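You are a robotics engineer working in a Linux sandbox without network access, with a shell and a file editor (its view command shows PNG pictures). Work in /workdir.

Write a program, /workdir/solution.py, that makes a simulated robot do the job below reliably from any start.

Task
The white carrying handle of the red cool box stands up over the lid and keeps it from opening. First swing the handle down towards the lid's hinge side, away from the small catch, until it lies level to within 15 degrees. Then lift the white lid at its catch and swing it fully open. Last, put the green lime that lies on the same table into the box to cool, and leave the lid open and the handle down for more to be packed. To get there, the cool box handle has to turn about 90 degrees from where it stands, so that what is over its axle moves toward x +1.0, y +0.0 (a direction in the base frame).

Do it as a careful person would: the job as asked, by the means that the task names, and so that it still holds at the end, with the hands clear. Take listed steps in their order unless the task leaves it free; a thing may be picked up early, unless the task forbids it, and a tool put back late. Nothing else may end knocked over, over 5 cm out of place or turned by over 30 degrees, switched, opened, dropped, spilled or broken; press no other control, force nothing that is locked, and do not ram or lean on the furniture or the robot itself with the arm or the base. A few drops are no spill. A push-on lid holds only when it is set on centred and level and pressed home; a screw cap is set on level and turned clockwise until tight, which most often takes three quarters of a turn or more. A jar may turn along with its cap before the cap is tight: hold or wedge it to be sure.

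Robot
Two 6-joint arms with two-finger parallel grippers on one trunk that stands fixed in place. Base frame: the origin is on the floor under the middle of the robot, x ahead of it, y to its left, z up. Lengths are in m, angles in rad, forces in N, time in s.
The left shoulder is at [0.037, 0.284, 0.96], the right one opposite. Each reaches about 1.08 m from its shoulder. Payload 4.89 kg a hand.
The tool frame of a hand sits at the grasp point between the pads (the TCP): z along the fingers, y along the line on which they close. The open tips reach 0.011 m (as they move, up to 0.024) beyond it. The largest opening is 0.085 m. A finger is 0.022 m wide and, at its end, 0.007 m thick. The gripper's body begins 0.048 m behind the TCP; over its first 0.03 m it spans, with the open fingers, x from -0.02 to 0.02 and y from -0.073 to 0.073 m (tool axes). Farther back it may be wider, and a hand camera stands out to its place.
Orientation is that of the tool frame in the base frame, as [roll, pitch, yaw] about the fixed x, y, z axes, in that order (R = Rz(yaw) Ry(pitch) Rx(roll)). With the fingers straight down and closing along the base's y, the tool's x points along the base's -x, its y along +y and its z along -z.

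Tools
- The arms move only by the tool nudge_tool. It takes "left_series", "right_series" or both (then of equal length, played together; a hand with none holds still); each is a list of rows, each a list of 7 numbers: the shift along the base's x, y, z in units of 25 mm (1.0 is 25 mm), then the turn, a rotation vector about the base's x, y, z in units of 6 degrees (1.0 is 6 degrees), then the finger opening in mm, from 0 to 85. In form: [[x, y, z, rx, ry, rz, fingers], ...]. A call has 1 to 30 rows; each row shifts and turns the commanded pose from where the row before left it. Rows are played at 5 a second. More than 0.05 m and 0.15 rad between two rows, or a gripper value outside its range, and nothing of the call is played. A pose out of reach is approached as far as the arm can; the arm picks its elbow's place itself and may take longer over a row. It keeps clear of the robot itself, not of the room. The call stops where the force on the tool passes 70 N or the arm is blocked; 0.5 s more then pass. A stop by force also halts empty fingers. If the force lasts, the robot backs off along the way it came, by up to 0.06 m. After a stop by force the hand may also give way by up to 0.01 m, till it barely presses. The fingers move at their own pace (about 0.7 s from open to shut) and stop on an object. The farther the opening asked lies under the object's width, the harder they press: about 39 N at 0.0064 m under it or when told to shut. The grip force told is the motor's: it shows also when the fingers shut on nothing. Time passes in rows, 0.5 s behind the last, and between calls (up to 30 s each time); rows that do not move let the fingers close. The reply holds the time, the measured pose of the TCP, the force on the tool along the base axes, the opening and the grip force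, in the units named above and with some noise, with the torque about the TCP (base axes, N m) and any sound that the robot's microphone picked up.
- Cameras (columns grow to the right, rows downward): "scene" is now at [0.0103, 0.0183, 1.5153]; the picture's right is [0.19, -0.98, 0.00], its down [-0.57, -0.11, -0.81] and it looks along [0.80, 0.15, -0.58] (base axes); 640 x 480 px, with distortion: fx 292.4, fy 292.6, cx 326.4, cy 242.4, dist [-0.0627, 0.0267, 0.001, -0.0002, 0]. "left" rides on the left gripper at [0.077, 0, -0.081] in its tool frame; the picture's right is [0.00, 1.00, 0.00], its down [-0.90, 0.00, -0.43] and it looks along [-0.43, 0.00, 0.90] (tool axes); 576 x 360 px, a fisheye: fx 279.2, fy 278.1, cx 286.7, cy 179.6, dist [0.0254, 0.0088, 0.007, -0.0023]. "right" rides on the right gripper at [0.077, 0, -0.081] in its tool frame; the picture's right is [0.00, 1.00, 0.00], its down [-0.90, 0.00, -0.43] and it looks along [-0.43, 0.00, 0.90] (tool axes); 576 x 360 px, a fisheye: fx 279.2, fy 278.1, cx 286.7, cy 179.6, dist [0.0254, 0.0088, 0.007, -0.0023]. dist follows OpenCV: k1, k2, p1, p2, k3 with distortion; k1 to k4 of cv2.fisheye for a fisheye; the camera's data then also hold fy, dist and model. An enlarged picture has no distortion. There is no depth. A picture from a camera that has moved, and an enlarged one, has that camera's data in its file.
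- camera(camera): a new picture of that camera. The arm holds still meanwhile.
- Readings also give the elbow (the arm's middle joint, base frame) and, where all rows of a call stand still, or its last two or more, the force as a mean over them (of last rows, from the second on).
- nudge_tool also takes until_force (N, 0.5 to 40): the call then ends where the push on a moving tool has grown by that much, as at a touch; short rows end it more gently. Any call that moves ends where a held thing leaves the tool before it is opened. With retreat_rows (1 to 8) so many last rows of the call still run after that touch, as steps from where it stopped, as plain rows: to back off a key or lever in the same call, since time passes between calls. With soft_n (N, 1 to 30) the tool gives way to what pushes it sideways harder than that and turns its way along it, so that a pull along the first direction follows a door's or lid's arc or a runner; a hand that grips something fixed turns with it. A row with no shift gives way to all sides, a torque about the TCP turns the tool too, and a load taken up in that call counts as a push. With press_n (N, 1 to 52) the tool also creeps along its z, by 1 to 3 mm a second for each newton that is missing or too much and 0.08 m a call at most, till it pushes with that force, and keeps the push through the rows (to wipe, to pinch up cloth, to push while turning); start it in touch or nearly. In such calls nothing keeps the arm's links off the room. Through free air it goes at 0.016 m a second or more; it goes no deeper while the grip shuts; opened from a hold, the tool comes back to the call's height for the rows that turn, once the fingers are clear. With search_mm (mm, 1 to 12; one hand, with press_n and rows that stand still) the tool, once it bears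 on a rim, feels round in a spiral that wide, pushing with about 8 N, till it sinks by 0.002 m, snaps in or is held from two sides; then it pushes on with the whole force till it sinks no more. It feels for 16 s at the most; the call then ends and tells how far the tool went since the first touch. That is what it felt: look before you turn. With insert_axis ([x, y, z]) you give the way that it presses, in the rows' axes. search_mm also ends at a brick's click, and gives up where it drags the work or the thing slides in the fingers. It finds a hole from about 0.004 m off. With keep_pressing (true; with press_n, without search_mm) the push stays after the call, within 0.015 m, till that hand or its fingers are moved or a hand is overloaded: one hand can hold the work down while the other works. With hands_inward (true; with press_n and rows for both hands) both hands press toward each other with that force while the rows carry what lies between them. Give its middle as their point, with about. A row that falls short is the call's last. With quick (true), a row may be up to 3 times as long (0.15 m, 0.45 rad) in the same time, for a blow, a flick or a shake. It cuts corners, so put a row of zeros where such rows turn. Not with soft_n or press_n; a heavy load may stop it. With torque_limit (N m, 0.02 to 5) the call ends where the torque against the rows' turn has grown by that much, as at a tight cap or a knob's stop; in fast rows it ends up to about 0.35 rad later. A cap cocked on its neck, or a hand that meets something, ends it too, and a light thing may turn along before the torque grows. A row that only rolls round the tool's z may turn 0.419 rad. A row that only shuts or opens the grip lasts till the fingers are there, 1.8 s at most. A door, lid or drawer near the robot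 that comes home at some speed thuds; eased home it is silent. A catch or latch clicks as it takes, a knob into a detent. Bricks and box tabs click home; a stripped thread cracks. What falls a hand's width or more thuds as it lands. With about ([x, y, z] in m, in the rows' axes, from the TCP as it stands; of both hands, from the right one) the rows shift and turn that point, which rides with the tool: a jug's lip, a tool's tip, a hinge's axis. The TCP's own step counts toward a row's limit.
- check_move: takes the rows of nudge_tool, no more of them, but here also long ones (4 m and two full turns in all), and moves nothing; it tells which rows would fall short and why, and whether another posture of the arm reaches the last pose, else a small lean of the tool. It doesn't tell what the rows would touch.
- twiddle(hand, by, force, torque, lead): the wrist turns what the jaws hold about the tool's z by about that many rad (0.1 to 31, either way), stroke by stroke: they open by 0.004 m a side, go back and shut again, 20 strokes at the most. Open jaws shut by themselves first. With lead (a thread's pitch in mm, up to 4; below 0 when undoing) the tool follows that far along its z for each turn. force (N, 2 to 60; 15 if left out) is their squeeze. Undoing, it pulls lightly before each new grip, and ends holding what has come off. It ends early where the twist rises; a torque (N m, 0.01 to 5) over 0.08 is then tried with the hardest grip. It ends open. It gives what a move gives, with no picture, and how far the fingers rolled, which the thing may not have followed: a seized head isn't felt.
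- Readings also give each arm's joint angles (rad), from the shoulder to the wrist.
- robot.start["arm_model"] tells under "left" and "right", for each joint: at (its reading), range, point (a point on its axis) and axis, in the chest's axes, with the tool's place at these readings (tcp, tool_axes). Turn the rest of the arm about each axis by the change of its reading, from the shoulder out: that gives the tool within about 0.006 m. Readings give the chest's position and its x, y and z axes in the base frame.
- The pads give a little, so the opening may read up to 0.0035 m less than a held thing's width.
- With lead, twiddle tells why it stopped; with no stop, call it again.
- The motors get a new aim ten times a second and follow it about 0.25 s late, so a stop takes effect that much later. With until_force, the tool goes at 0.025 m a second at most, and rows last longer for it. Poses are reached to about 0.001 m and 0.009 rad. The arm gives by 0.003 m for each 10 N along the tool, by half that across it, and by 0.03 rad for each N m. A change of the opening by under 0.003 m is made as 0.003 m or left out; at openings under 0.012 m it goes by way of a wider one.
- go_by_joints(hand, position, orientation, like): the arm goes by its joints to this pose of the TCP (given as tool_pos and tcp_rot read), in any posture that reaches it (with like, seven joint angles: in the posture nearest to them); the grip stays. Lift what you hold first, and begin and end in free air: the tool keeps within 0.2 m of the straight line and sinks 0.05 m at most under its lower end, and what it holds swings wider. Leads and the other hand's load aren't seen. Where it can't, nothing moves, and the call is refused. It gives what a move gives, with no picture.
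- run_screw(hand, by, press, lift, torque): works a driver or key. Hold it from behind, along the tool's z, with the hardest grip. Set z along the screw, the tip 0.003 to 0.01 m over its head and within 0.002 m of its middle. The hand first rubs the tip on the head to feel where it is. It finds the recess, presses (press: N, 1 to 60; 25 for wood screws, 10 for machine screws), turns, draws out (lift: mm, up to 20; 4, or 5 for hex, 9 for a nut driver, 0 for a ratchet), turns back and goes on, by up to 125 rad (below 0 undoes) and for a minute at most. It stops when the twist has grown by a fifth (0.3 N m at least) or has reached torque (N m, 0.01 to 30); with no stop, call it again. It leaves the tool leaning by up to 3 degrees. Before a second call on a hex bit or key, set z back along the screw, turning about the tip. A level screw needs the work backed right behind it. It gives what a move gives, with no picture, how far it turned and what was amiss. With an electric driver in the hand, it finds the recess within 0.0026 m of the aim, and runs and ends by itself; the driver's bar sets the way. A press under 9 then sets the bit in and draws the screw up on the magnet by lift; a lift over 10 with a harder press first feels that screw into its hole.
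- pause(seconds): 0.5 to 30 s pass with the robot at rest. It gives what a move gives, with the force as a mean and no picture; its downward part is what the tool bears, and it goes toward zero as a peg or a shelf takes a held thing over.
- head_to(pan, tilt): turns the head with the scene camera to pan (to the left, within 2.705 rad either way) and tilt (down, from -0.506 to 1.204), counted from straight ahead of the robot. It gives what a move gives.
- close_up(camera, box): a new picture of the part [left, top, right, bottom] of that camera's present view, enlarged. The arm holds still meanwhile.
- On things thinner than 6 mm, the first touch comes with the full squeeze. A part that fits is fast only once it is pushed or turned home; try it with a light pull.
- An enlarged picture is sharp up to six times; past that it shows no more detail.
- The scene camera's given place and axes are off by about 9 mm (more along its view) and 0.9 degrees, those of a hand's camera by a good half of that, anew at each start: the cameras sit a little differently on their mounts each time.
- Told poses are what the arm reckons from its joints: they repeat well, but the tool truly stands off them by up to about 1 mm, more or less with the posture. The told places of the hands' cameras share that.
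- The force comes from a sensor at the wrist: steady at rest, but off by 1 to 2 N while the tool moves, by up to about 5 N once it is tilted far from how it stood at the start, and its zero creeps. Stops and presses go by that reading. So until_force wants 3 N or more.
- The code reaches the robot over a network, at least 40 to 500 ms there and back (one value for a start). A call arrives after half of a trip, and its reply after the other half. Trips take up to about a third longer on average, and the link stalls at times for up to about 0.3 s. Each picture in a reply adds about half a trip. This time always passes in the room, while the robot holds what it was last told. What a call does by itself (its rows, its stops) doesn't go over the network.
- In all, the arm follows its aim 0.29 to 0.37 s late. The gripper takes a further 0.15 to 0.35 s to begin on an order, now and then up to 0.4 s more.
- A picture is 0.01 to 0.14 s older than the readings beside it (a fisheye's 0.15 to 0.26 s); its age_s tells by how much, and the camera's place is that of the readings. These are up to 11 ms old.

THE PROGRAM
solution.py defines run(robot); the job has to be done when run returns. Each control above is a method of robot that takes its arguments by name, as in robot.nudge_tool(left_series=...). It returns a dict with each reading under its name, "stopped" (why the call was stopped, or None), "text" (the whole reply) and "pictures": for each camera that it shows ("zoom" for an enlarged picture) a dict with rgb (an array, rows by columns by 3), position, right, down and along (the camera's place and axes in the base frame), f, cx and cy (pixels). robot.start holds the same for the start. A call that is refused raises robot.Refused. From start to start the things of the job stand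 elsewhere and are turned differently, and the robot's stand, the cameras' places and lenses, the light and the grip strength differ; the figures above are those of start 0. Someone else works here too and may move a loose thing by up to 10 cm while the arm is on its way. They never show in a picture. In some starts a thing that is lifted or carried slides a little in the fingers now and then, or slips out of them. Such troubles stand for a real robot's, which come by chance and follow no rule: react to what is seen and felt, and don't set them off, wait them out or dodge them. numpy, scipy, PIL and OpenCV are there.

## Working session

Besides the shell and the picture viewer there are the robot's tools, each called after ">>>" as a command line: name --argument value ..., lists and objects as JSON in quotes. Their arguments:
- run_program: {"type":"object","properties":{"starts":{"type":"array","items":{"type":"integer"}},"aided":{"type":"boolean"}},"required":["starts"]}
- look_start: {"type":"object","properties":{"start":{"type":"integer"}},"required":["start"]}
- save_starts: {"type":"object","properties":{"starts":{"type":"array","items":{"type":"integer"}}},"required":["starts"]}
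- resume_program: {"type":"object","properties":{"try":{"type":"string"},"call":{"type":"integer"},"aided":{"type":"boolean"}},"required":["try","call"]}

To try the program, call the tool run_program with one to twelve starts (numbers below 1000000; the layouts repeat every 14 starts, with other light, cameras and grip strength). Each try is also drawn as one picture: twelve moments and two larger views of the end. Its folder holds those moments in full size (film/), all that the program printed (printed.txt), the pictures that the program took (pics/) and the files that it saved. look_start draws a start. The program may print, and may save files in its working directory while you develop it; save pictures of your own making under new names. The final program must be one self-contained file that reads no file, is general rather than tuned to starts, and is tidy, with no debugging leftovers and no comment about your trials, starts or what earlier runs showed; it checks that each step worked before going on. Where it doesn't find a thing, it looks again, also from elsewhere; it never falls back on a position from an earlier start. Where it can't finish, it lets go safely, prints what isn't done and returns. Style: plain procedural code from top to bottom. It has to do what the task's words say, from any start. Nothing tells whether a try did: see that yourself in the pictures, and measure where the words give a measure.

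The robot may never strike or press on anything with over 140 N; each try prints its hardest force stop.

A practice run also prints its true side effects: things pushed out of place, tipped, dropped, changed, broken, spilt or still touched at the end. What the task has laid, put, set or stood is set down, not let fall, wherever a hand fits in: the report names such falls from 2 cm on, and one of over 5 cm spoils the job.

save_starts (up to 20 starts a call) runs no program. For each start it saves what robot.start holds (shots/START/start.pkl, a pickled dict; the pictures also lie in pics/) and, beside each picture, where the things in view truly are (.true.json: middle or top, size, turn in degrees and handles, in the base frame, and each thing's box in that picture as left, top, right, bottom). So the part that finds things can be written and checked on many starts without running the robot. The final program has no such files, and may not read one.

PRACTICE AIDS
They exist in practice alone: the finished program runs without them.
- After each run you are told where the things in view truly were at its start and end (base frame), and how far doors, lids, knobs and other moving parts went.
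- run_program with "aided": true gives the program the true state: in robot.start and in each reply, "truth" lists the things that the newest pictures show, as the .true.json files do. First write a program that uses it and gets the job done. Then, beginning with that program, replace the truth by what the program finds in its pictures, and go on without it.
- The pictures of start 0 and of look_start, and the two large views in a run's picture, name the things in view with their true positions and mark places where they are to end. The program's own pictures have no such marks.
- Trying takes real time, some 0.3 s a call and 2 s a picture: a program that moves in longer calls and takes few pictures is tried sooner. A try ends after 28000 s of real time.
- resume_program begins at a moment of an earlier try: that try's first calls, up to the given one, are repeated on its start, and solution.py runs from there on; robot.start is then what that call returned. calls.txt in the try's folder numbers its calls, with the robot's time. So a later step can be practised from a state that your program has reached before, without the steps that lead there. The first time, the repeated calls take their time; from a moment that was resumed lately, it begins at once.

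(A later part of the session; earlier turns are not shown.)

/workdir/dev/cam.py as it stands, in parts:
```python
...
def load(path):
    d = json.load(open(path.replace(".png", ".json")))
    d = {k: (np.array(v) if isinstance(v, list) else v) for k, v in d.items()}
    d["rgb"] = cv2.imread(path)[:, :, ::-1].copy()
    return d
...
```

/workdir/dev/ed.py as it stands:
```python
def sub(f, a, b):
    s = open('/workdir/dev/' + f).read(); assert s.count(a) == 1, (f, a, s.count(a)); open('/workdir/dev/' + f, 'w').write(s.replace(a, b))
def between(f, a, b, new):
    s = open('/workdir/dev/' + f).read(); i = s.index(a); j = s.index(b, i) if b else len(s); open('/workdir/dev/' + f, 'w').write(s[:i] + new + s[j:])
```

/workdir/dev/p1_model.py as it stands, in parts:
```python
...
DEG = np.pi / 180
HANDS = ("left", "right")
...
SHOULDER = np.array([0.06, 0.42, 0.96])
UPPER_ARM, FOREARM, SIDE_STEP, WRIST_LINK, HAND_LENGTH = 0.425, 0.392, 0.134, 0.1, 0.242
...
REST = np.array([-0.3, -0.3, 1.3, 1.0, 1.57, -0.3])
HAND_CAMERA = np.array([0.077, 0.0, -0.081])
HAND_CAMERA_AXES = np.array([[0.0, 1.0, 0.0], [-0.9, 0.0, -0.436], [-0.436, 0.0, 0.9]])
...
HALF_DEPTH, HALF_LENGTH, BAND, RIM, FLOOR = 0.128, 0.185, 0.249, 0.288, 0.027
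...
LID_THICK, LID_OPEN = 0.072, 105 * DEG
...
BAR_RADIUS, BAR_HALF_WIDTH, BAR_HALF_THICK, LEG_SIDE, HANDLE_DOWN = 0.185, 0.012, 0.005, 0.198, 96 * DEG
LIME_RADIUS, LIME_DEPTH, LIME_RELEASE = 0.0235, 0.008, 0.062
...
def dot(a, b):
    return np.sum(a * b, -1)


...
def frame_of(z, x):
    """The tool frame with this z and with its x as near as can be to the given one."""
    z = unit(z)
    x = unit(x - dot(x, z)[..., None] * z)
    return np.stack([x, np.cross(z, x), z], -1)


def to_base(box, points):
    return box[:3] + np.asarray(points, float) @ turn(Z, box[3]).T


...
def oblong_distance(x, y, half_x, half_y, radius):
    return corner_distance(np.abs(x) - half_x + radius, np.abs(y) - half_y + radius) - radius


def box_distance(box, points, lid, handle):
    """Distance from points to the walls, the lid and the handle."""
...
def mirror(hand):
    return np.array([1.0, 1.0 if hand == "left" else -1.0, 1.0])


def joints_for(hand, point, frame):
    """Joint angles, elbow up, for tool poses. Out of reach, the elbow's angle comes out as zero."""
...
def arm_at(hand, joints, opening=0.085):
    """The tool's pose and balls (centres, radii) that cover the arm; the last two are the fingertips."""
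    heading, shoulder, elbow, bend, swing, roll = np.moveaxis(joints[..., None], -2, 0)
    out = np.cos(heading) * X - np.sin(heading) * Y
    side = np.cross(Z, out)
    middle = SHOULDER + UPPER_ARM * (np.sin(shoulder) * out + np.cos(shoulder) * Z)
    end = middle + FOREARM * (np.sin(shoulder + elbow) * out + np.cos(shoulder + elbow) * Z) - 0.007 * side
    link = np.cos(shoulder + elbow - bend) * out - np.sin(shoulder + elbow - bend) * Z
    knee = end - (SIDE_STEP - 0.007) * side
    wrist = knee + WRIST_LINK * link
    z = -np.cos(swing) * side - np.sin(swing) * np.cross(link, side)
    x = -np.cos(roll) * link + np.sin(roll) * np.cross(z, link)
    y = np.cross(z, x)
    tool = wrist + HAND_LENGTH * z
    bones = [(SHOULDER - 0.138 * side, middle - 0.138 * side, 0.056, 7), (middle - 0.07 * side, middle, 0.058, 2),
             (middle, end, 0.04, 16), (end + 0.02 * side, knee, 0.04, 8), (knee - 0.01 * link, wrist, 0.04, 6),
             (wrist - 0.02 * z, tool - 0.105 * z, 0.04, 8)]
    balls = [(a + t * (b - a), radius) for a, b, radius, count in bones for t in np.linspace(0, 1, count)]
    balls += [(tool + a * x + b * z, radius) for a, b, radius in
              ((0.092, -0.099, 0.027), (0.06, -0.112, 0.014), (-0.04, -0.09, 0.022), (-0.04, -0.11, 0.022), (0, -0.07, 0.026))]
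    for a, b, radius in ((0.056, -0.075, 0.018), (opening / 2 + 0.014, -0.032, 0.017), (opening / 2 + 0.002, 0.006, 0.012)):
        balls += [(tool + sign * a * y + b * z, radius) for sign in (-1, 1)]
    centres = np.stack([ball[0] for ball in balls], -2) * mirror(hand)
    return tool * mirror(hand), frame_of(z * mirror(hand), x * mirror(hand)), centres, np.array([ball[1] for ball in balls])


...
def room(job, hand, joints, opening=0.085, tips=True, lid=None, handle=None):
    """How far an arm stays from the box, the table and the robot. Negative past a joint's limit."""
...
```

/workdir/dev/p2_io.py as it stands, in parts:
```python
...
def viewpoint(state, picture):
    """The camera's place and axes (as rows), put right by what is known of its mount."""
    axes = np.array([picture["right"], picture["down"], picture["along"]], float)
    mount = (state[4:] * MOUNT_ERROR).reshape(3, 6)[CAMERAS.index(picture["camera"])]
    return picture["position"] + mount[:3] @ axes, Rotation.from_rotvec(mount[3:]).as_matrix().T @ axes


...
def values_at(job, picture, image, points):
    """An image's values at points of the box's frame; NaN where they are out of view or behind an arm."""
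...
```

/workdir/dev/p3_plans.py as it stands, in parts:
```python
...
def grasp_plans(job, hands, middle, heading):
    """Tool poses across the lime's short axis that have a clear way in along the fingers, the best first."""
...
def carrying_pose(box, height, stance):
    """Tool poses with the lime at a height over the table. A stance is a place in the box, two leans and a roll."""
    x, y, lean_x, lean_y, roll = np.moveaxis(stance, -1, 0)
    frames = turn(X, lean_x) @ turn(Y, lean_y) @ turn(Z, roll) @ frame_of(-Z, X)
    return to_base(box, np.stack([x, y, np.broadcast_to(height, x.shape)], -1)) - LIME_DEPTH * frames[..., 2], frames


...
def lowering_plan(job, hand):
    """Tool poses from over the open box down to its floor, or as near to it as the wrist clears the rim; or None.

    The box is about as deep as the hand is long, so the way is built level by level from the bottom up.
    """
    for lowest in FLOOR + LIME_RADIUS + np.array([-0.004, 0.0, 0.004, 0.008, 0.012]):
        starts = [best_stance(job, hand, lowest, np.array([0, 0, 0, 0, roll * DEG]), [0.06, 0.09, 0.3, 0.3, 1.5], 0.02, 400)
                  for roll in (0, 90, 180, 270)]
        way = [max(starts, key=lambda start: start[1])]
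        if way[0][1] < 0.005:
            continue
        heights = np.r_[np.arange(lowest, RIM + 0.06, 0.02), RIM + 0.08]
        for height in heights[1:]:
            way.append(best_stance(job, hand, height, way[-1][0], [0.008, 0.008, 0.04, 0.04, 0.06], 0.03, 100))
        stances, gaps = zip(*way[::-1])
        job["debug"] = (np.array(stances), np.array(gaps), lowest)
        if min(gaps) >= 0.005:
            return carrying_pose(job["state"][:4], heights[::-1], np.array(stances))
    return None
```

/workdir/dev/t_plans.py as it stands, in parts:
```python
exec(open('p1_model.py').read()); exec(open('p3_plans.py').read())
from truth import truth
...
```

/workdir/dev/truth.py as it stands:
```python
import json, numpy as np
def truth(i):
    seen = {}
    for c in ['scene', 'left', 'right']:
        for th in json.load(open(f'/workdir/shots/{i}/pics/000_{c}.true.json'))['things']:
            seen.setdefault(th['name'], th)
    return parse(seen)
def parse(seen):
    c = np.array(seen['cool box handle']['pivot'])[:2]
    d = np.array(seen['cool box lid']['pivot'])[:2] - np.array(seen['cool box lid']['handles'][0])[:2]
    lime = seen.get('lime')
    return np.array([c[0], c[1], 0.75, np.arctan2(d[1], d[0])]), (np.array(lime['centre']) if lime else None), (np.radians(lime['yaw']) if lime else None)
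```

>>> resume_program --try "008_start0" --call 58 --aided true

```text
start 0: the program ran to its end; ended at 608 s after 399 calls; force stops 0; side effects: none; picture: runs/014_start0/film.png
truly, at the start (base frame, m): cool box handle middle [0.576, 0.195, 1.124], turned to 0.0 degrees (shut -96.0, open 96.0); cool box lid middle [0.575, 0.192, 1.075], turned to -0.0 degrees (shut 0.0, open 105.0); lime middle [0.654, -0.297, 0.773], turned -150.0 degrees; cool box middle [0.576, 0.192, 0.894], turned -91.0 degrees
truly, at the end (base frame, m): cool box handle middle [0.713, 0.193, 0.974], turned to -96.0 degrees (shut -96.0, open 96.0); cool box lid middle [0.776, 0.189, 1.157], turned to 105.0 degrees (shut 0.0, open 105.0); lime middle [0.654, -0.297, 0.773], turned -150.0 degrees; cool box middle [0.577, 0.192, 0.894], turned -91.0 degrees
truly, parts that move: cool box handle turns from -96 (shut) to 96 (open) degrees: 0 at the start, -96 to 0 on the way, -96 at the end; cool box lid turns from 0 (shut) to 105 (open) degrees: -0 at the start, -0 to 105 on the way, 105 at the end
1.6 err [0.0004 0.0005 0.0021] ['the right forearm leant on something, up to 9 N'] None [-0.7, -0.5, 0.1] [0.577, 0.192, 0.894]
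right 5 30 n 17 nearest 30 -0.8 err [0.0004 0.0004 0.0029] ['the right forearm leant on something, up to 15 N'] None [-2.7, -0.8, 0.5] [0.577, 0.192, 0.894]
right 6 33 n 9 nearest 33 20.7 err [0.0008 0.0005 0.0019] ['the right forearm leant on something, up to 13 N'] None [-1.6, -0.6, 0.7] [0.577, 0.192, 0.894]
right 6 33 n 11 nearest 33 19.6 err [0.     0.     0.0022] ['the right forearm leant on something, up to 12 N'] None [-3.3, -1.2, 0.7] [0.577, 0.192, 0.894]
right 7 34 n 12 nearest 34 11.2 err [0.0008 0.0003 0.0019] ['the right forearm leant on something, up to 11 N'] None [2.1, 0.4, 0.4] [0.577, 0.192, 0.894]
right 7 35 n 21 nearest 35 0.2 err [-0.0004  0.0001 -0.0003] [] None [-2.4, -0.7, -0.2] [0.577, 0.192, 0.894]
left {np.int64(6): 34, np.int64(3): 27, np.int64(4): 10, np.int64(5): 15, np.int64(7): 4}
left 3 24 n 10 nearest 24 24.9 err [ 0.002  -0.0004  0.0049] ['the left forearm leant on something, up to 41 N'] None [0.1, 0.9, 0.6] [0.577, 0.192, 0.894]
left 3 24 n 11 nearest 52 20.6 err [ 0.002  -0.0003  0.0035] ['the left forearm leant on something, up to 36 N'] None [0.7, 0.6, 0.7] [0.577, 0.192, 0.894]
left 4 25 n 18 nearest 25 21.3 err [0.0011 0.0001 0.002 ] ['the left forearm leant on something, up to 18 N'] None [-0.8, -0.4, 0.0] [0.577, 0.192, 0.894]
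left 4 25 n 9 nearest 47 22.3 err [0.0008 0.     0.0012] ['the left forearm leant on something, up to 9 N'] None [-0.4, -0.1, 0.4] [0.577, 0.192, 0.894]
left 5 28 n 11 nearest 28 19.7 err [ 0.0014 -0.0002  0.0024] ['the left forearm leant on something, up to 21 N'] None [-0.4, -0.3, 0.0] [0.577, 0.192, 0.894]
left 5 28 n 10 nearest 47 22.2 err [0.0008 0.0001 0.0031] ['the left forearm leant on something, up to 24 N'] None [0.5, 0.1, 0.1] [0.577, 0.192, 0.894]
left 6 32 n 17 nearest 32 -2.0 err [0.0004 0.0001 0.0015] ['the left forearm leant on something, up to 13 N'] None [0.1, 0.7, 0.9] [0.577, 0.192, 0.894]
left 6 33 n 9 nearest 33 24.6 err [0.0016 0.0006 0.0028] ['the left forearm leant on something, up to 29 N'] None [0.0, 0.5, 0.6] [0.577, 0.192, 0.894]
left 7 34 n 10 nearest 53 25.6 err [ 0.0017 -0.0002  0.0038] ['the left forearm leant on something, up to 32 N'] None [-0.8, -0.1, 1.0] [0.577, 0.192, 0.894]
left 7 34 n 18 nearest 34 -3.0 err [0.0017 0.     0.0041] ['the left forearm leant on something, up to 37 N'] None [0.0, 0.4, 0.4] [0.577, 0.192, 0.894]
```

```bash
cd /workdir/dev; cat > t_hull.py <<'E'
exec(open('p1_model.py').read())
import pickle
from scipy.spatial import ConvexHull
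np.set_printoptions(precision=4, suppress=True, linewidth=200)
box = np.array([0.5773, 0.192, 0.75, -0.95 * DEG])
ev = [(h, q, bool(t)) for h, q, e, t, b in pickle.load(open('../runs/014_start0/events.pkl', 'rb'))]
ev.append(('right', np.array([0.757, 1.087, 0.686, 1.532, 1.634, -0.253]), True))
gx, gy = np.meshgrid(np.arange(-0.128, 0.1281, 0.002), np.arange(-0.185, 0.1851, 0.002))
m = (oblong_distance(gx, gy, 0.128, 0.185, 0.03) <= 0) & (oblong_distance(gx, gy, 0.102, 0.156, 0.02) >= -1e-6)
RIMP = to_base(box, np.c_[gx[m], gy[m], np.full(m.sum(), RIM)])
def frames(hand, q):
    heading, shoulder, elbow, bend, swing, roll = q
    out = np.cos(heading) * X - np.sin(heading) * Y
    side = np.cross(Z, out)
    middle = SHOULDER + UPPER_ARM * (np.sin(shoulder) * out + np.cos(shoulder) * Z)
    d = np.sin(shoulder + elbow) * out + np.cos(shoulder + elbow) * Z
    end = middle + FOREARM * d - 0.007 * side
    link = np.cos(shoulder + elbow - bend) * out - np.sin(shoulder + elbow - bend) * Z
    knee = end - (SIDE_STEP - 0.007) * side
    wrist = knee + WRIST_LINK * link
    z = -np.cos(swing) * side - np.sin(swing) * np.cross(link, side)
    M = mirror(hand)
    return [v * M for v in (middle - 0.007 * side, end, knee, wrist, d, side, link, z)]
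def cyl(c, axis, a, b, r):
    F = frame_of(axis, np.array([0.3, 0.5, 0.81]))
    t = np.linspace(0, 2 * np.pi, 32, endpoint=False)
    ringp = r * (np.cos(t)[:, None] * F[:, 0] + np.sin(t)[:, None] * F[:, 1])
    return np.r_[c + a * axis + ringp, c + b * axis + ringp]
def dist(P):
    e = ConvexHull(P).equations
    return (RIMP @ e[:, :3].T + e[:, 3]).max(1).min()
def parts(p, hand, q):
    middle, end, knee, wrist, d, side, link, z = frames(hand, q)
    re, eo, ei, rw, cap, inn = p
    return np.array([dist(np.r_[cyl(middle, side, eo, -ei, re), cyl(end, side, cap, -inn, rw)]),
            dist(np.r_[cyl(knee, side, 0, 0.127 - inn, rw), cyl(knee, link, -cap, inn, rw)]),
            dist(np.r_[cyl(wrist, link, 0, -0.1 + inn, rw), cyl(wrist, z, -cap, inn, rw)])])
if __name__ == '__main__':
    p0 = np.array([0.058, 0.04, 0.06, 0.039, 0.056, 0.05])
    def res(p): return np.array([parts(p, h, q).min() if t else min(parts(p, h, q).min(), 0) for h, q, t in ev])
    for h, q, t in ev: print(h, t, (parts(p0, h, q) * 1000).round(1))
    f = least_squares(lambda p: np.r_[res(p) / 0.002, (p - p0) / 0.01], p0, diff_step=0.02, loss='soft_l1')
    print(f.x)
    for h, q, t in ev: print(h, t, (parts(f.x, h, q) * 1000).round(1))
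E
python3 t_hull.py
```

```text
right True [23.4 24.3 52.4]
right True [23.4 12.  62.6]
right True [23.4 26.7 48.7]
right True [19.1  5.7 61.3]
right True [24.1 23.4 57.9]
right True [ 7.  -0.1 24.5]
right True [24.5 11.8 51.7]
right True [24.2  8.7 54.5]
right True [12.8 12.2 20.4]
right False [23.4 -1.1  2.2]
left True [25.8 24.2 43.3]
left True [26.9 23.7 54.2]
left True [22.3 37.1 24.1]
left True [25.3 30.3 40.6]
left True [20.7 20.1 42.8]
left True [24.9 24.7 44.8]
left True [ 5.7 -1.  23.3]
left True [26.8 24.9 47.2]
left True [27.  26.8 47.9]
left True [ 4.4 -2.  13.7]
right True [ 8.  14.4 45.5]
[0.0554 0.0395 0.06   0.0607 0.0235 0.0134]
right True [ 1.8  1.8 23.3]
right True [ 1.8  1.  16.2]
right True [1.8 3.6 9.5]
right True [-2.4 -2.  15.2]
right True [ 2.5  2.4 18.9]
right True [ 15.1 -21.5  -7.5]
right True [ 2.9 -0.9  9.5]
right True [ 2.6 -0.9 12.7]
right True [-5.3 -9.4 -8.9]
right False [ 36.7 -17.4 -20. ]
left True [4.2 2.8 8.2]
left True [ 5.3  3.2 12. ]
left True [ 0.7 15.8  2.5]
left True [ 3.7  8.7 24.2]
left True [13.6 -1.4 21.3]
left True [5.1 2.7 7.9]
left True [ 36.8 -22.7 -12.5]
left True [5.3 3.4 6.8]
left True [5.4 5.1 5.1]
left True [ 25.8 -21.4 -16.9]
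right True [-3.4 -3.4 10.5]
```

```bash
cd /workdir/dev; cat > t_caps.py <<'E'
from t_hull import *
def seg(a, b):
    t = np.clip((RIMP - a) @ (b - a) / dot(b - a, b - a), 0, 1)
    d = np.linalg.norm(RIMP - a - t[:, None] * (b - a), axis=1); k = d.argmin()
    return d[k], t[k]
def parts(p, hand, q, verbose=False):
    middle, end, knee, wrist, d, side, link, z = frames(hand, q)
    rf, ext, off, r1, r2 = p
    A = seg(middle + off * side, end + ext * d + off * side), seg(end + 0.02 * side, knee), seg(knee - 0.01 * link, wrist)
    if verbose: return [(round(1000 * (a[0] - r), 1), round(a[1], 2)) for a, r in zip(A, (rf, r1, r2))]
    return np.array([a[0] for a in A]) - [rf, r1, r2]
p0 = np.array([0.06, 0.0, 0.0, 0.04, 0.04])
def res(p): return np.array([parts(p, h, q).min() if t else min(parts(p, h, q).min(), 0) for h, q, t in ev])
f = least_squares(lambda p: np.r_[res(p) / 0.002, (p - p0) / 0.02], p0, loss='soft_l1')
print(f.x)
for h, q, t in ev: print(h, t, np.array(parts(f.x, h, q, True)).ravel())
E
python3 t_caps.py
```

```text
[ 0.0593  0.0092 -0.0017  0.0386  0.0373]
right True [-0.1   1.   23.9   0.31 35.1   0.  ]
right True [-0.3  1.  23.9  0.3 24.6  0. ]
right True [ 0.7   1.   23.9   0.03 28.4   0.  ]
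right True [-0.9   1.   19.6   0.02 20.    0.  ]
right True [ 0.4   1.   24.6   0.32 30.6   0.  ]
right True [4.3  1.   0.6  0.85 3.   0.  ]
right True [ 0.4   1.   25.    0.36 23.4   0.  ]
right True [-0.2   1.   24.7   0.84 22.2   0.  ]
right True [-0.7   0.98 13.2   0.97 13.8   0.23]
right False [28.9   1.    5.5   0.91  3.2   0.39]
left True [-0.6   1.   26.3   0.18 29.    0.06]
left True [ 0.4   1.   27.3   0.29 28.4   0.  ]
left True [-0.1  1.  22.7  0.  26.   1. ]
left True [-0.1   1.   25.6   0.01 33.2   0.  ]
left True [ 0.2   1.   21.1   0.32 27.8   0.  ]
left True [-0.2   1.   25.2   0.38 27.6   0.06]
left True [ 4.3   1.   -0.6   1.    0.7   0.08]
left True [ 0.2   1.   27.1   0.69 27.2   0.  ]
left True [ 0.5   1.   27.3   0.18 28.4   0.17]
left True [-0.4   1.    0.7   1.   -0.4   0.21]
right True [ 0.8   0.77 22.4   1.   20.5   0.  ]
```

```bash
cd /workdir/dev; python3 - <<'E'
from ed import *
sub('p1_model.py', '''    bones = [(SHOULDER - 0.138 * side, middle - 0.138 * side, 0.056, 7), (middle - 0.07 * side, middle, 0.058, 2),
             (middle, end, 0.04, 16), (end + 0.02 * side, knee, 0.04, 8),''', '''    bones = [(SHOULDER - 0.138 * side, middle - 0.138 * side, 0.065, 7), (middle - 0.1 * side, middle - 0.05 * side, 0.06, 2),
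             (middle - 0.007 * side, end + 0.024 * (end - middle), 0.061, 16), (end, knee, 0.04, 8),''')
sub('p3_plans.py', "np.array([-0.004, 0.0, 0.004, 0.008, 0.012])", "np.arange(-0.004, 0.04, 0.004)")
E
cat >> t_plans.py <<'E'
    if 'q' in sys.argv[1]:
        for hand in HANDS:
            t = time.time(); P = lowering_plan(job, hand); t2 = time.time() - t
            S, g, low = job["debug"]
            G = grasp_plans(job, [hand], lime, ly)
            print(i, hand, 'place', P is not None, round(low - FLOOR - LIME_RADIUS, 3), S[-1], (g * 1000).round().astype(int)[-6:], 'grasps', len(G), '%.1f' % t2, box, lime)
E
python3 t_plans.py hlq
```

```text
0 handle 7 ('left', array([ 0.   ,  1.   ,  0.   , 16.   ,  0.013])) 0.2
0 lid 70 ('left', -1, array([  0.,   8.,  60., 106.]), np.float64(0.023)) 0.7
0 left place True -0.004 [-0.017  0.023  0.394  0.248  4.219] [33 33 32 30 19 11] grasps 0 0.6 [ 0.576  0.192  0.75  -0.015] [ 0.654 -0.297  0.773]
0 right place True 0.016 [-0.039  0.027 -0.275  0.11   0.09 ] [10 10  9  9  8  6] grasps 164 1.7 [ 0.576  0.192  0.75  -0.015] [ 0.654 -0.297  0.773]
1 handle 20 ('left', array([ 0.05,  1.  ,  0.  , 24.  ,  0.02])) 0.2
1 lid 82 ('left', -1, array([-15.,   8.,  70., 106.]), np.float64(0.021)) 0.7
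1 left place True -0.004 [-0.024 -0.054  0.111  0.279  1.771] [27 27 26 25 23 16] grasps 0 0.5 [0.556 0.207 0.75  0.192] [ 0.761 -0.291  0.773]
1 right place True 0.008 [-0.06   0.031 -0.258  0.213 -0.215] [20 20 19 17 15  5] grasps 171 1.2 [0.556 0.207 0.75  0.192] [ 0.761 -0.291  0.773]
2 handle 6 ('left', array([0.05 , 1.   , 0.   , 8.   , 0.016])) 0.1
2 lid 107 ('left', -1, array([-15.,   2.,  60., 106.]), np.float64(0.013)) 0.7
2 left place True -0.004 [-0.021 -0.043  0.076  0.246  1.49 ] [30 31 31 30 24 12] grasps 62 0.5 [0.665 0.171 0.75  0.34 ] [ 0.564 -0.3    0.773]
2 right place True 0.02 [-0.028 -0.072 -0.018  0.326  2.163] [30 30 29 28 17  6] grasps 168 1.8 [0.665 0.171 0.75  0.34 ] [ 0.564 -0.3    0.773]
3 handle 7 ('left', array([ 0.1 , -1.  ,  0.  , 16.  ,  0.02])) 0.2
3 lid 34 ('right', 1, array([ 45.,   2.,  70., 106.]), np.float64(0.025)) 0.6
3 left place True -0.004 [-0.027 -0.064  0.168  0.264  6.912] [27 26 24 23 20 10] grasps 0 0.5 [ 0.531  0.143  0.75  -0.261] [ 0.637 -0.129  0.773]
3 right place True 0.008 [-0.034  0.037 -0.253  0.109  5.391] [25 24 24 22 17  7] grasps 34 1.3 [ 0.531  0.143  0.75  -0.261] [ 0.637 -0.129  0.773]
4 handle 143 ('left', array([ 0.  ,  1.  ,  0.  , 32.  ,  0.02])) 0.3
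4 lid 46 ('right', -1, array([-15.,   2.,  30., 100.]), np.float64(0.017)) 0.7
4 left place True 0.036 [-0.016 -0.029  0.216  0.29   2.082] [25 23 19 15 11  5] grasps 0 3.0 [0.606 0.228 0.75  1.496] [ 0.753 -0.18   0.773]
4 right place True 0.02 [-0.041  0.024 -0.04   0.321  2.116] [25 24 23 22 17  7] grasps 158 1.9 [0.606 0.228 0.75  1.496] [ 0.753 -0.18   0.773]
5 handle 4 ('left', array([-0.05 ,  1.   ,  0.   ,  8.   ,  0.014])) 0.2
5 lid 60 ('left', -1, array([  0.,   8.,  60., 106.]), np.float64(0.026)) 0.7
5 left place True -0.004 [-0.027 -0.061  0.153  0.297  8.009] [29 28 27 26 23 12] grasps 6 0.6 [0.619 0.232 0.75  0.011] [ 0.566 -0.144  0.773]
5 right place True 0.02 [-0.024 -0.097 -0.068  0.227  2.176] [34 33 32 29 16  6] grasps 157 2.0 [0.619 0.232 0.75  0.011] [ 0.566 -0.144  0.773]
6 handle 9 ('left', array([ 0.1 ,  1.  ,  0.  , 16.  ,  0.02])) 0.2
6 lid 109 ('left', -1, array([-15.,   2.,  60., 106.]), np.float64(0.011)) 0.7
6 left place True -0.004 [ 0.004 -0.04   0.11   0.188  3.995] [28 26 25 21 20 16] grasps 6 0.6 [0.623 0.193 0.75  0.266] [ 0.569 -0.195  0.773]
6 right place True 0.024 [-0.035 -0.066  0.015  0.304  1.269] [28 27 25 25 22  8] grasps 163 2.3 [0.623 0.193 0.75  0.266] [ 0.569 -0.195  0.773]
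7 handle 11 ('left', array([0.05 , 1.   , 0.   , 8.   , 0.016])) 0.2
7 lid 106 ('left', -1, array([-15.,   2.,  60., 106.]), np.float64(0.014)) 0.7
7 left place True -0.004 [-0.014 -0.055  0.185  0.185  1.58 ] [27 27 26 25 25 14] grasps 0 0.5 [ 0.55   0.008  0.75  -0.015] [ 0.548 -0.289  0.773]
7 right place True -0.004 [-0.033  0.06  -0.147  0.251  4.968] [31 30 30 30 21 13] grasps 103 0.5 [ 0.55   0.008  0.75  -0.015] [ 0.548 -0.289  0.773]
8 handle 9 ('left', array([ 0.1 ,  1.  ,  0.  , 16.  ,  0.02])) 0.2
8 lid 91 ('left', -1, array([-15.,   2.,  60., 106.]), np.float64(0.012)) 0.7
8 left place True -0.004 [-0.021 -0.061 -0.02   0.266  1.53 ] [31 31 30 29 25 17] grasps 88 0.5 [0.641 0.234 0.75  0.336] [ 0.555 -0.325  0.773]
8 right place True 0.016 [-0.044 -0.079 -0.062  0.34   2.442] [31 30 30 28 18  5] grasps 168 1.6 [0.641 0.234 0.75  0.336] [ 0.555 -0.325  0.773]
9 handle 5 ('left', array([-0.05 ,  1.   ,  0.   ,  8.   ,  0.016])) 0.2
9 lid 66 ('left', -1, array([  0.,   8.,  60., 106.]), np.float64(0.009)) 0.7
9 left place True -0.004 [-0.022 -0.037  0.25   0.268  0.972] [30 29 28 26 22 12] grasps 54 0.5 [ 0.586  0.215  0.75  -0.03 ] [ 0.476 -0.198  0.773]
9 right place True 0.024 [-0.038  0.013 -0.25   0.095  0.168] [14 13 12 10  9  5] grasps 168 2.1 [ 0.586  0.215  0.75  -0.03 ] [ 0.476 -0.198  0.773]
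10 handle 17 ('left', array([ 0.05,  1.  ,  0.  , 24.  ,  0.02])) 0.2
10 lid 62 ('left', -1, array([-15.,   8.,  70., 106.]), np.float64(0.023)) 0.7
10 left place True -0.004 [-0.028 -0.025  0.119  0.323  2.434] [33 32 31 30 25 17] grasps 98 0.5 [0.578 0.268 0.75  0.285] [ 0.478 -0.17   0.773]
10 right place True 0.02 [-0.013 -0.083 -0.06   0.279  2.278] [30 30 31 30 18  8] grasps 166 1.9 [0.578 0.268 0.75  0.285] [ 0.478 -0.17   0.773]
11 handle 24 ('right', array([-0.1  , -1.   , 12.   , 32.   ,  0.018])) 0.3
11 lid 5 ('right', 1, array([ 45.,   8.,  70., 106.]), np.float64(0.01)) 0.6
11 left place True 0.0 [-0.035 -0.081  0.223  0.267  6.678] [24 23 22 20 18  6] grasps 0 0.8 [ 0.503  0.157  0.75  -0.397] [ 0.608 -0.182  0.773]
11 right place True 0.016 [-0.019 -0.047 -0.377  0.058  5.272] [27 27 26 26 18  7] grasps 95 1.7 [ 0.503  0.157  0.75  -0.397] [ 0.608 -0.182  0.773]
12 handle 23 ('left', array([ 0.05 ,  1.   ,  0.   , 24.   ,  0.018])) 0.2
12 lid 38 ('left', -1, array([-15.,   8.,  70., 106.]), np.float64(0.016)) 0.7
12 left place True -0.004 [-0.02  -0.049  0.02   0.278  1.835] [30 28 28 27 25 18] grasps 0 0.6 [0.598 0.291 0.75  0.437] [ 0.73  -0.165  0.773]
12 right place True 0.02 [-0.037 -0.079 -0.082  0.347  2.757] [29 25 24 22 19  9] grasps 172 1.9 [0.598 0.291 0.75  0.437] [ 0.73  -0.165  0.773]
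13 handle 41 ('right', array([-0.1 , -1.  ,  0.  , 32.  ,  0.02])) 0.3
13 lid 34 ('left', -1, array([  0.,   8.,  60., 106.]), np.float64(0.016)) 0.7
13 left place True -0.004 [-0.025 -0.037  0.298  0.2    6.979] [30 29 28 26 25 15] grasps 0 0.5 [ 0.488  0.036  0.75  -0.25 ] [ 0.391 -0.317  0.773]
13 right place True 0.004 [-0.05   0.01  -0.157  0.214  0.366] [23 22 21 20 16  7] grasps 150 1.0 [ 0.488  0.036  0.75  -0.25 ] [ 0.391 -0.317  0.773]
```

```bash
cd /workdir/dev; cat > t_deep.py <<'E'
exec(open('p1_model.py').read()); exec(open('p3_plans.py').read())
from truth import truth
import time, sys
np.set_printoptions(precision=3, suppress=True, linewidth=200)
rng = np.random.default_rng(0)
for i in range(14):
    box, lime, ly = truth(i)
    job = {"state": box, "lid": LID_OPEN, "handle": HANDLE_DOWN, "reading": {h + "_joint angles": np.insert(REST, 2, 0) for h in HANDS}}
    res = []
    for s in range(16):
        m = np.r_[rng.uniform(-0.05, 0.05), rng.uniform(-0.1, 0.1), rng.uniform(-0.3, 0.3, 2), rng.uniform(0, 6.28), 0.02]; w = np.array([0.04, 0.06, 0.2, 0.2, 0.8, 0.02])
        for it in range(20):
            S = m + w * rng.normal(size=(200, 6)); S[:, :2] = np.clip(S[:, :2], [-0.075, -0.13], [0.075, 0.13]); S[:, 5] = np.maximum(S[:, 5], -0.004)
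            q = joints_for('right', *carrying_pose(box, FLOOR + LIME_RADIUS + S[:, 5], S[:, :5]))
            g = room(job, 'right', q, LIME_RELEASE)
            merit = -S[:, 5] + 4 * np.minimum(g - 0.004, 0)
            b = np.argsort(-merit)[:20]; m, w = S[b].mean(0), 0.35 * w + 0.8 * S[b].std(0)
        _, _, c, r = arm_at('right', q[b[0]], LIME_RELEASE); d = box_distance(box, c, LID_OPEN, HANDLE_DOWN) - r
        res.append((-merit[b[0]], S[b[0]], q[b[0], 2], np.flatnonzero(d < 0.006)))
    res.sort(key=lambda r: r[0])
    print(i, np.array([r[0] for r in res[:8]]), res[0][1:])
E
time python3 t_deep.py
```

```text
0 [0.012 0.012 0.013 0.013 0.013 0.013 0.013 0.013] (array([-0.051,  0.016, -0.266,  0.189,  5.602,  0.012]), np.float64(0.7112013525319659), array([20, 21]))
1 [0.007 0.007 0.007 0.008 0.009 0.009 0.009 0.009] (array([-0.051,  0.02 , -0.304,  0.167,  0.121,  0.007]), np.float64(0.7293791812253766), array([19, 20]))
2 [0.016 0.018 0.02  0.025 0.025 0.025 0.026 0.027] (array([-0.049, -0.07 , -0.023,  0.387,  2.197,  0.016]), np.float64(0.7783788034637869), array([24, 28, 29, 55]))
3 [0.003 0.003 0.003 0.003 0.004 0.004 0.005 0.005] (array([-0.035,  0.002, -0.319,  0.136,  5.552,  0.003]), np.float64(1.0527645725190053), array([24, 32, 33]))
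4 [0.017 0.017 0.018 0.018 0.018 0.018 0.018 0.018] (array([-0.036, -0.026, -0.027,  0.323,  0.842,  0.017]), np.float64(0.4282943556418746), array([24, 29, 30, 31]))
5 [0.018 0.018 0.019 0.019 0.02  0.021 0.022 0.023] (array([-0.029, -0.086, -0.017,  0.299,  1.698,  0.018]), np.float64(0.9088088968403625), array([24, 29, 30, 31]))
6 [0.021 0.021 0.022 0.022 0.023 0.023 0.023 0.024] (array([-0.029, -0.073,  0.04 ,  0.25 ,  2.394,  0.021]), np.float64(1.0317085449412988), array([28, 29, 30]))
7 [-0.004 -0.004 -0.004 -0.004 -0.004 -0.004 -0.004 -0.004] (array([-0.031, -0.011, -0.402,  0.269,  4.163, -0.004]), np.float64(1.3448922758529034), array([24]))
8 [0.015 0.016 0.016 0.017 0.018 0.019 0.02  0.022] (array([-0.037, -0.077, -0.052,  0.344,  8.433,  0.015]), np.float64(0.6035792790743266), array([28, 29, 30]))
9 [0.022 0.022 0.022 0.022 0.023 0.023 0.024 0.024] (array([-0.047, -0.   , -0.242,  0.155,  6.916,  0.022]), np.float64(0.6692822164220423), array([21, 22]))
10 [0.015 0.016 0.016 0.016 0.016 0.018 0.018 0.019] (array([-0.037, -0.084, -0.079,  0.305,  2.007,  0.015]), np.float64(0.8181782341177151), array([24, 28, 29, 30, 49, 50]))
11 [0.01  0.011 0.011 0.011 0.011 0.011 0.011 0.011] (array([-0.024, -0.015, -0.378,  0.067,  6.277,  0.01 ]), np.float64(1.1035585287276823), array([24, 32, 33, 34, 35, 50]))
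12 [0.015 0.015 0.016 0.016 0.016 0.016 0.016 0.017] (array([-0.043, -0.081, -0.112,  0.322,  1.345,  0.015]), np.float64(0.46873228345437684), array([24, 28, 29, 30]))
13 [-0.002 -0.001  0.001  0.001  0.001  0.002  0.002  0.002] (array([-0.041,  0.009, -0.257,  0.193,  6.237, -0.002]), np.float64(1.513280569757809), array([24, 33]))
real	0m27.713s
user	0m23.393s
sys	0m4.393s
```

```bash
cd /workdir/dev; cat ../runs/008_start0/pics/016_zoom.json | head -c 900; ls ../runs/008_start0/pics | head -30; cat > /tmp/t.py <<'E'
for f in ('p1_model.py', 'p2_io.py'): exec(open(f).read())
import json
np.set_printoptions(precision=1, suppress=True, linewidth=200)
from cam import load
P = '../runs/008_start0/pics/'
d = json.load(open(P + '016_zoom.json')); d['rgb'] = cv2.imread(P + '016_zoom.png')[..., ::-1].copy(); d['camera'] = 'left'
w = json.load(open(P + '015_left.json'))
axes = np.array([w['right'], w['down'], w['along']]).T
frame = axes @ HAND_CAMERA_AXES; point = np.array(w['position']) - frame @ HAND_CAMERA
q = joints_for('left', point, frame)
job = {"state": np.r_[0.576, 0.192, 0.75, -0.015, np.zeros(18)], "reading": {"left_joint angles": np.insert(q, 2, 0), "right_joint angles": np.insert(REST, 2, 0), "left_gripper_width": 0.085, "right_gripper_width": 0.085}}
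y, z = np.meshgrid(np.arange(-0.09, 0.091, 0.002), RIM + np.arange(-0.012, 0.0121, 0.0004))
strip = np.stack([np.full_like(y, -HALF_DEPTH), y, z], -1)
g = values_at(job, d, d["rgb"].mean(-1), strip).reshape(y.shape)
print(np.isnan(g).mean(0))
eye = viewpoint(job["state"], d)[0]
_, _, c, r = arm_at('left', q)
for k in range(39, 58): print(k, ((c[k] - eye) @ axes * 1000), r[k])
E
python3 /tmp/t.py
```

```text
{"position": [0.2609, 0.1914, 1.2109], "right": [0.1166, 0.9907, 0.069], "down": [0.8119, -0.1351, 0.568], "along": [0.5721, -0.0103, -0.8202], "f": 666.3, "cx": 275.4, "cy": 144.0, "age_s": 0.164}000_left.json
000_left.png
000_right.json
000_right.png
000_scene.json
000_scene.png
002_scene.json
002_scene.png
003_left.json
003_left.png
004_right.json
004_right.png
013_left.json
013_left.png
014_scene.json
014_scene.png
015_left.json
015_left.png
016_zoom.json
016_zoom.png
022_left.json
022_left.png
023_scene.json
023_scene.png
024_left.json
024_left.png
025_zoom.json
025_zoom.png
033_scene.json
033_scene.pngTraceback (most recent call last):
  File "/tmp/t.py", line 4, in <module>
    from cam import load
ModuleNotFoundError: No module named 'cam'
```

```bash
cd /workdir/dev; sed -i '/from cam import/d' /tmp/t.py; python3 /tmp/t.py
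```

```text
[1.  1.  1.  1.  1.  1.  0.7 0.5 0.  0.  0.  0.  0.  0.  0.  0.  0.  0.  0.  0.  0.  0.  0.  0.  0.  0.  0.  0.  0.  0.  0.  0.  0.  0.  0.  0.  0.  0.  0.  0.  0.  0.  0.  0.  0.  0.  0.  0.  0.
 0.  0.  0.  0.  0.  0.  0.  0.  0.  0.  0.  0.  0.  0.  0.  0.  0.  0.  0.  0.  0.  0.  0.2 0.3 0.4 0.5 0.6 0.6 0.7 0.7 0.8 0.8 0.9 0.9 0.9 1.  1.  1.  1.  1.  1.  1. ]
39 [   0.   148.2 -129.3] 0.04
40 [   0.   138.4 -109.1] 0.04
41 [  0.  128.6 -89. ] 0.04
42 [  0.  118.9 -68.8] 0.04
43 [  0.  109.1 -48.6] 0.04
44 [  0.   99.3 -28.4] 0.04
45 [ 0.  89.5 -8.2] 0.04
46 [-0.  79.8 12. ] 0.04
47 [  0.   -5.7 -22.7] 0.027
48 [  0.   28.8 -20.5] 0.014
49 [ -0.  109.2  42.9] 0.022
50 [ -0.  117.9  24.9] 0.022
51 [-0.  64.5 43.5] 0.026
52 [-56.   66.7  39. ] 0.018
53 [56.  66.7 39. ] 0.018
54 [-56.5  47.9  77.7] 0.017
55 [56.5 47.9 77.7] 0.017
56 [-44.5  31.4 111.9] 0.012
57 [ 44.5  31.4 111.9] 0.012
```

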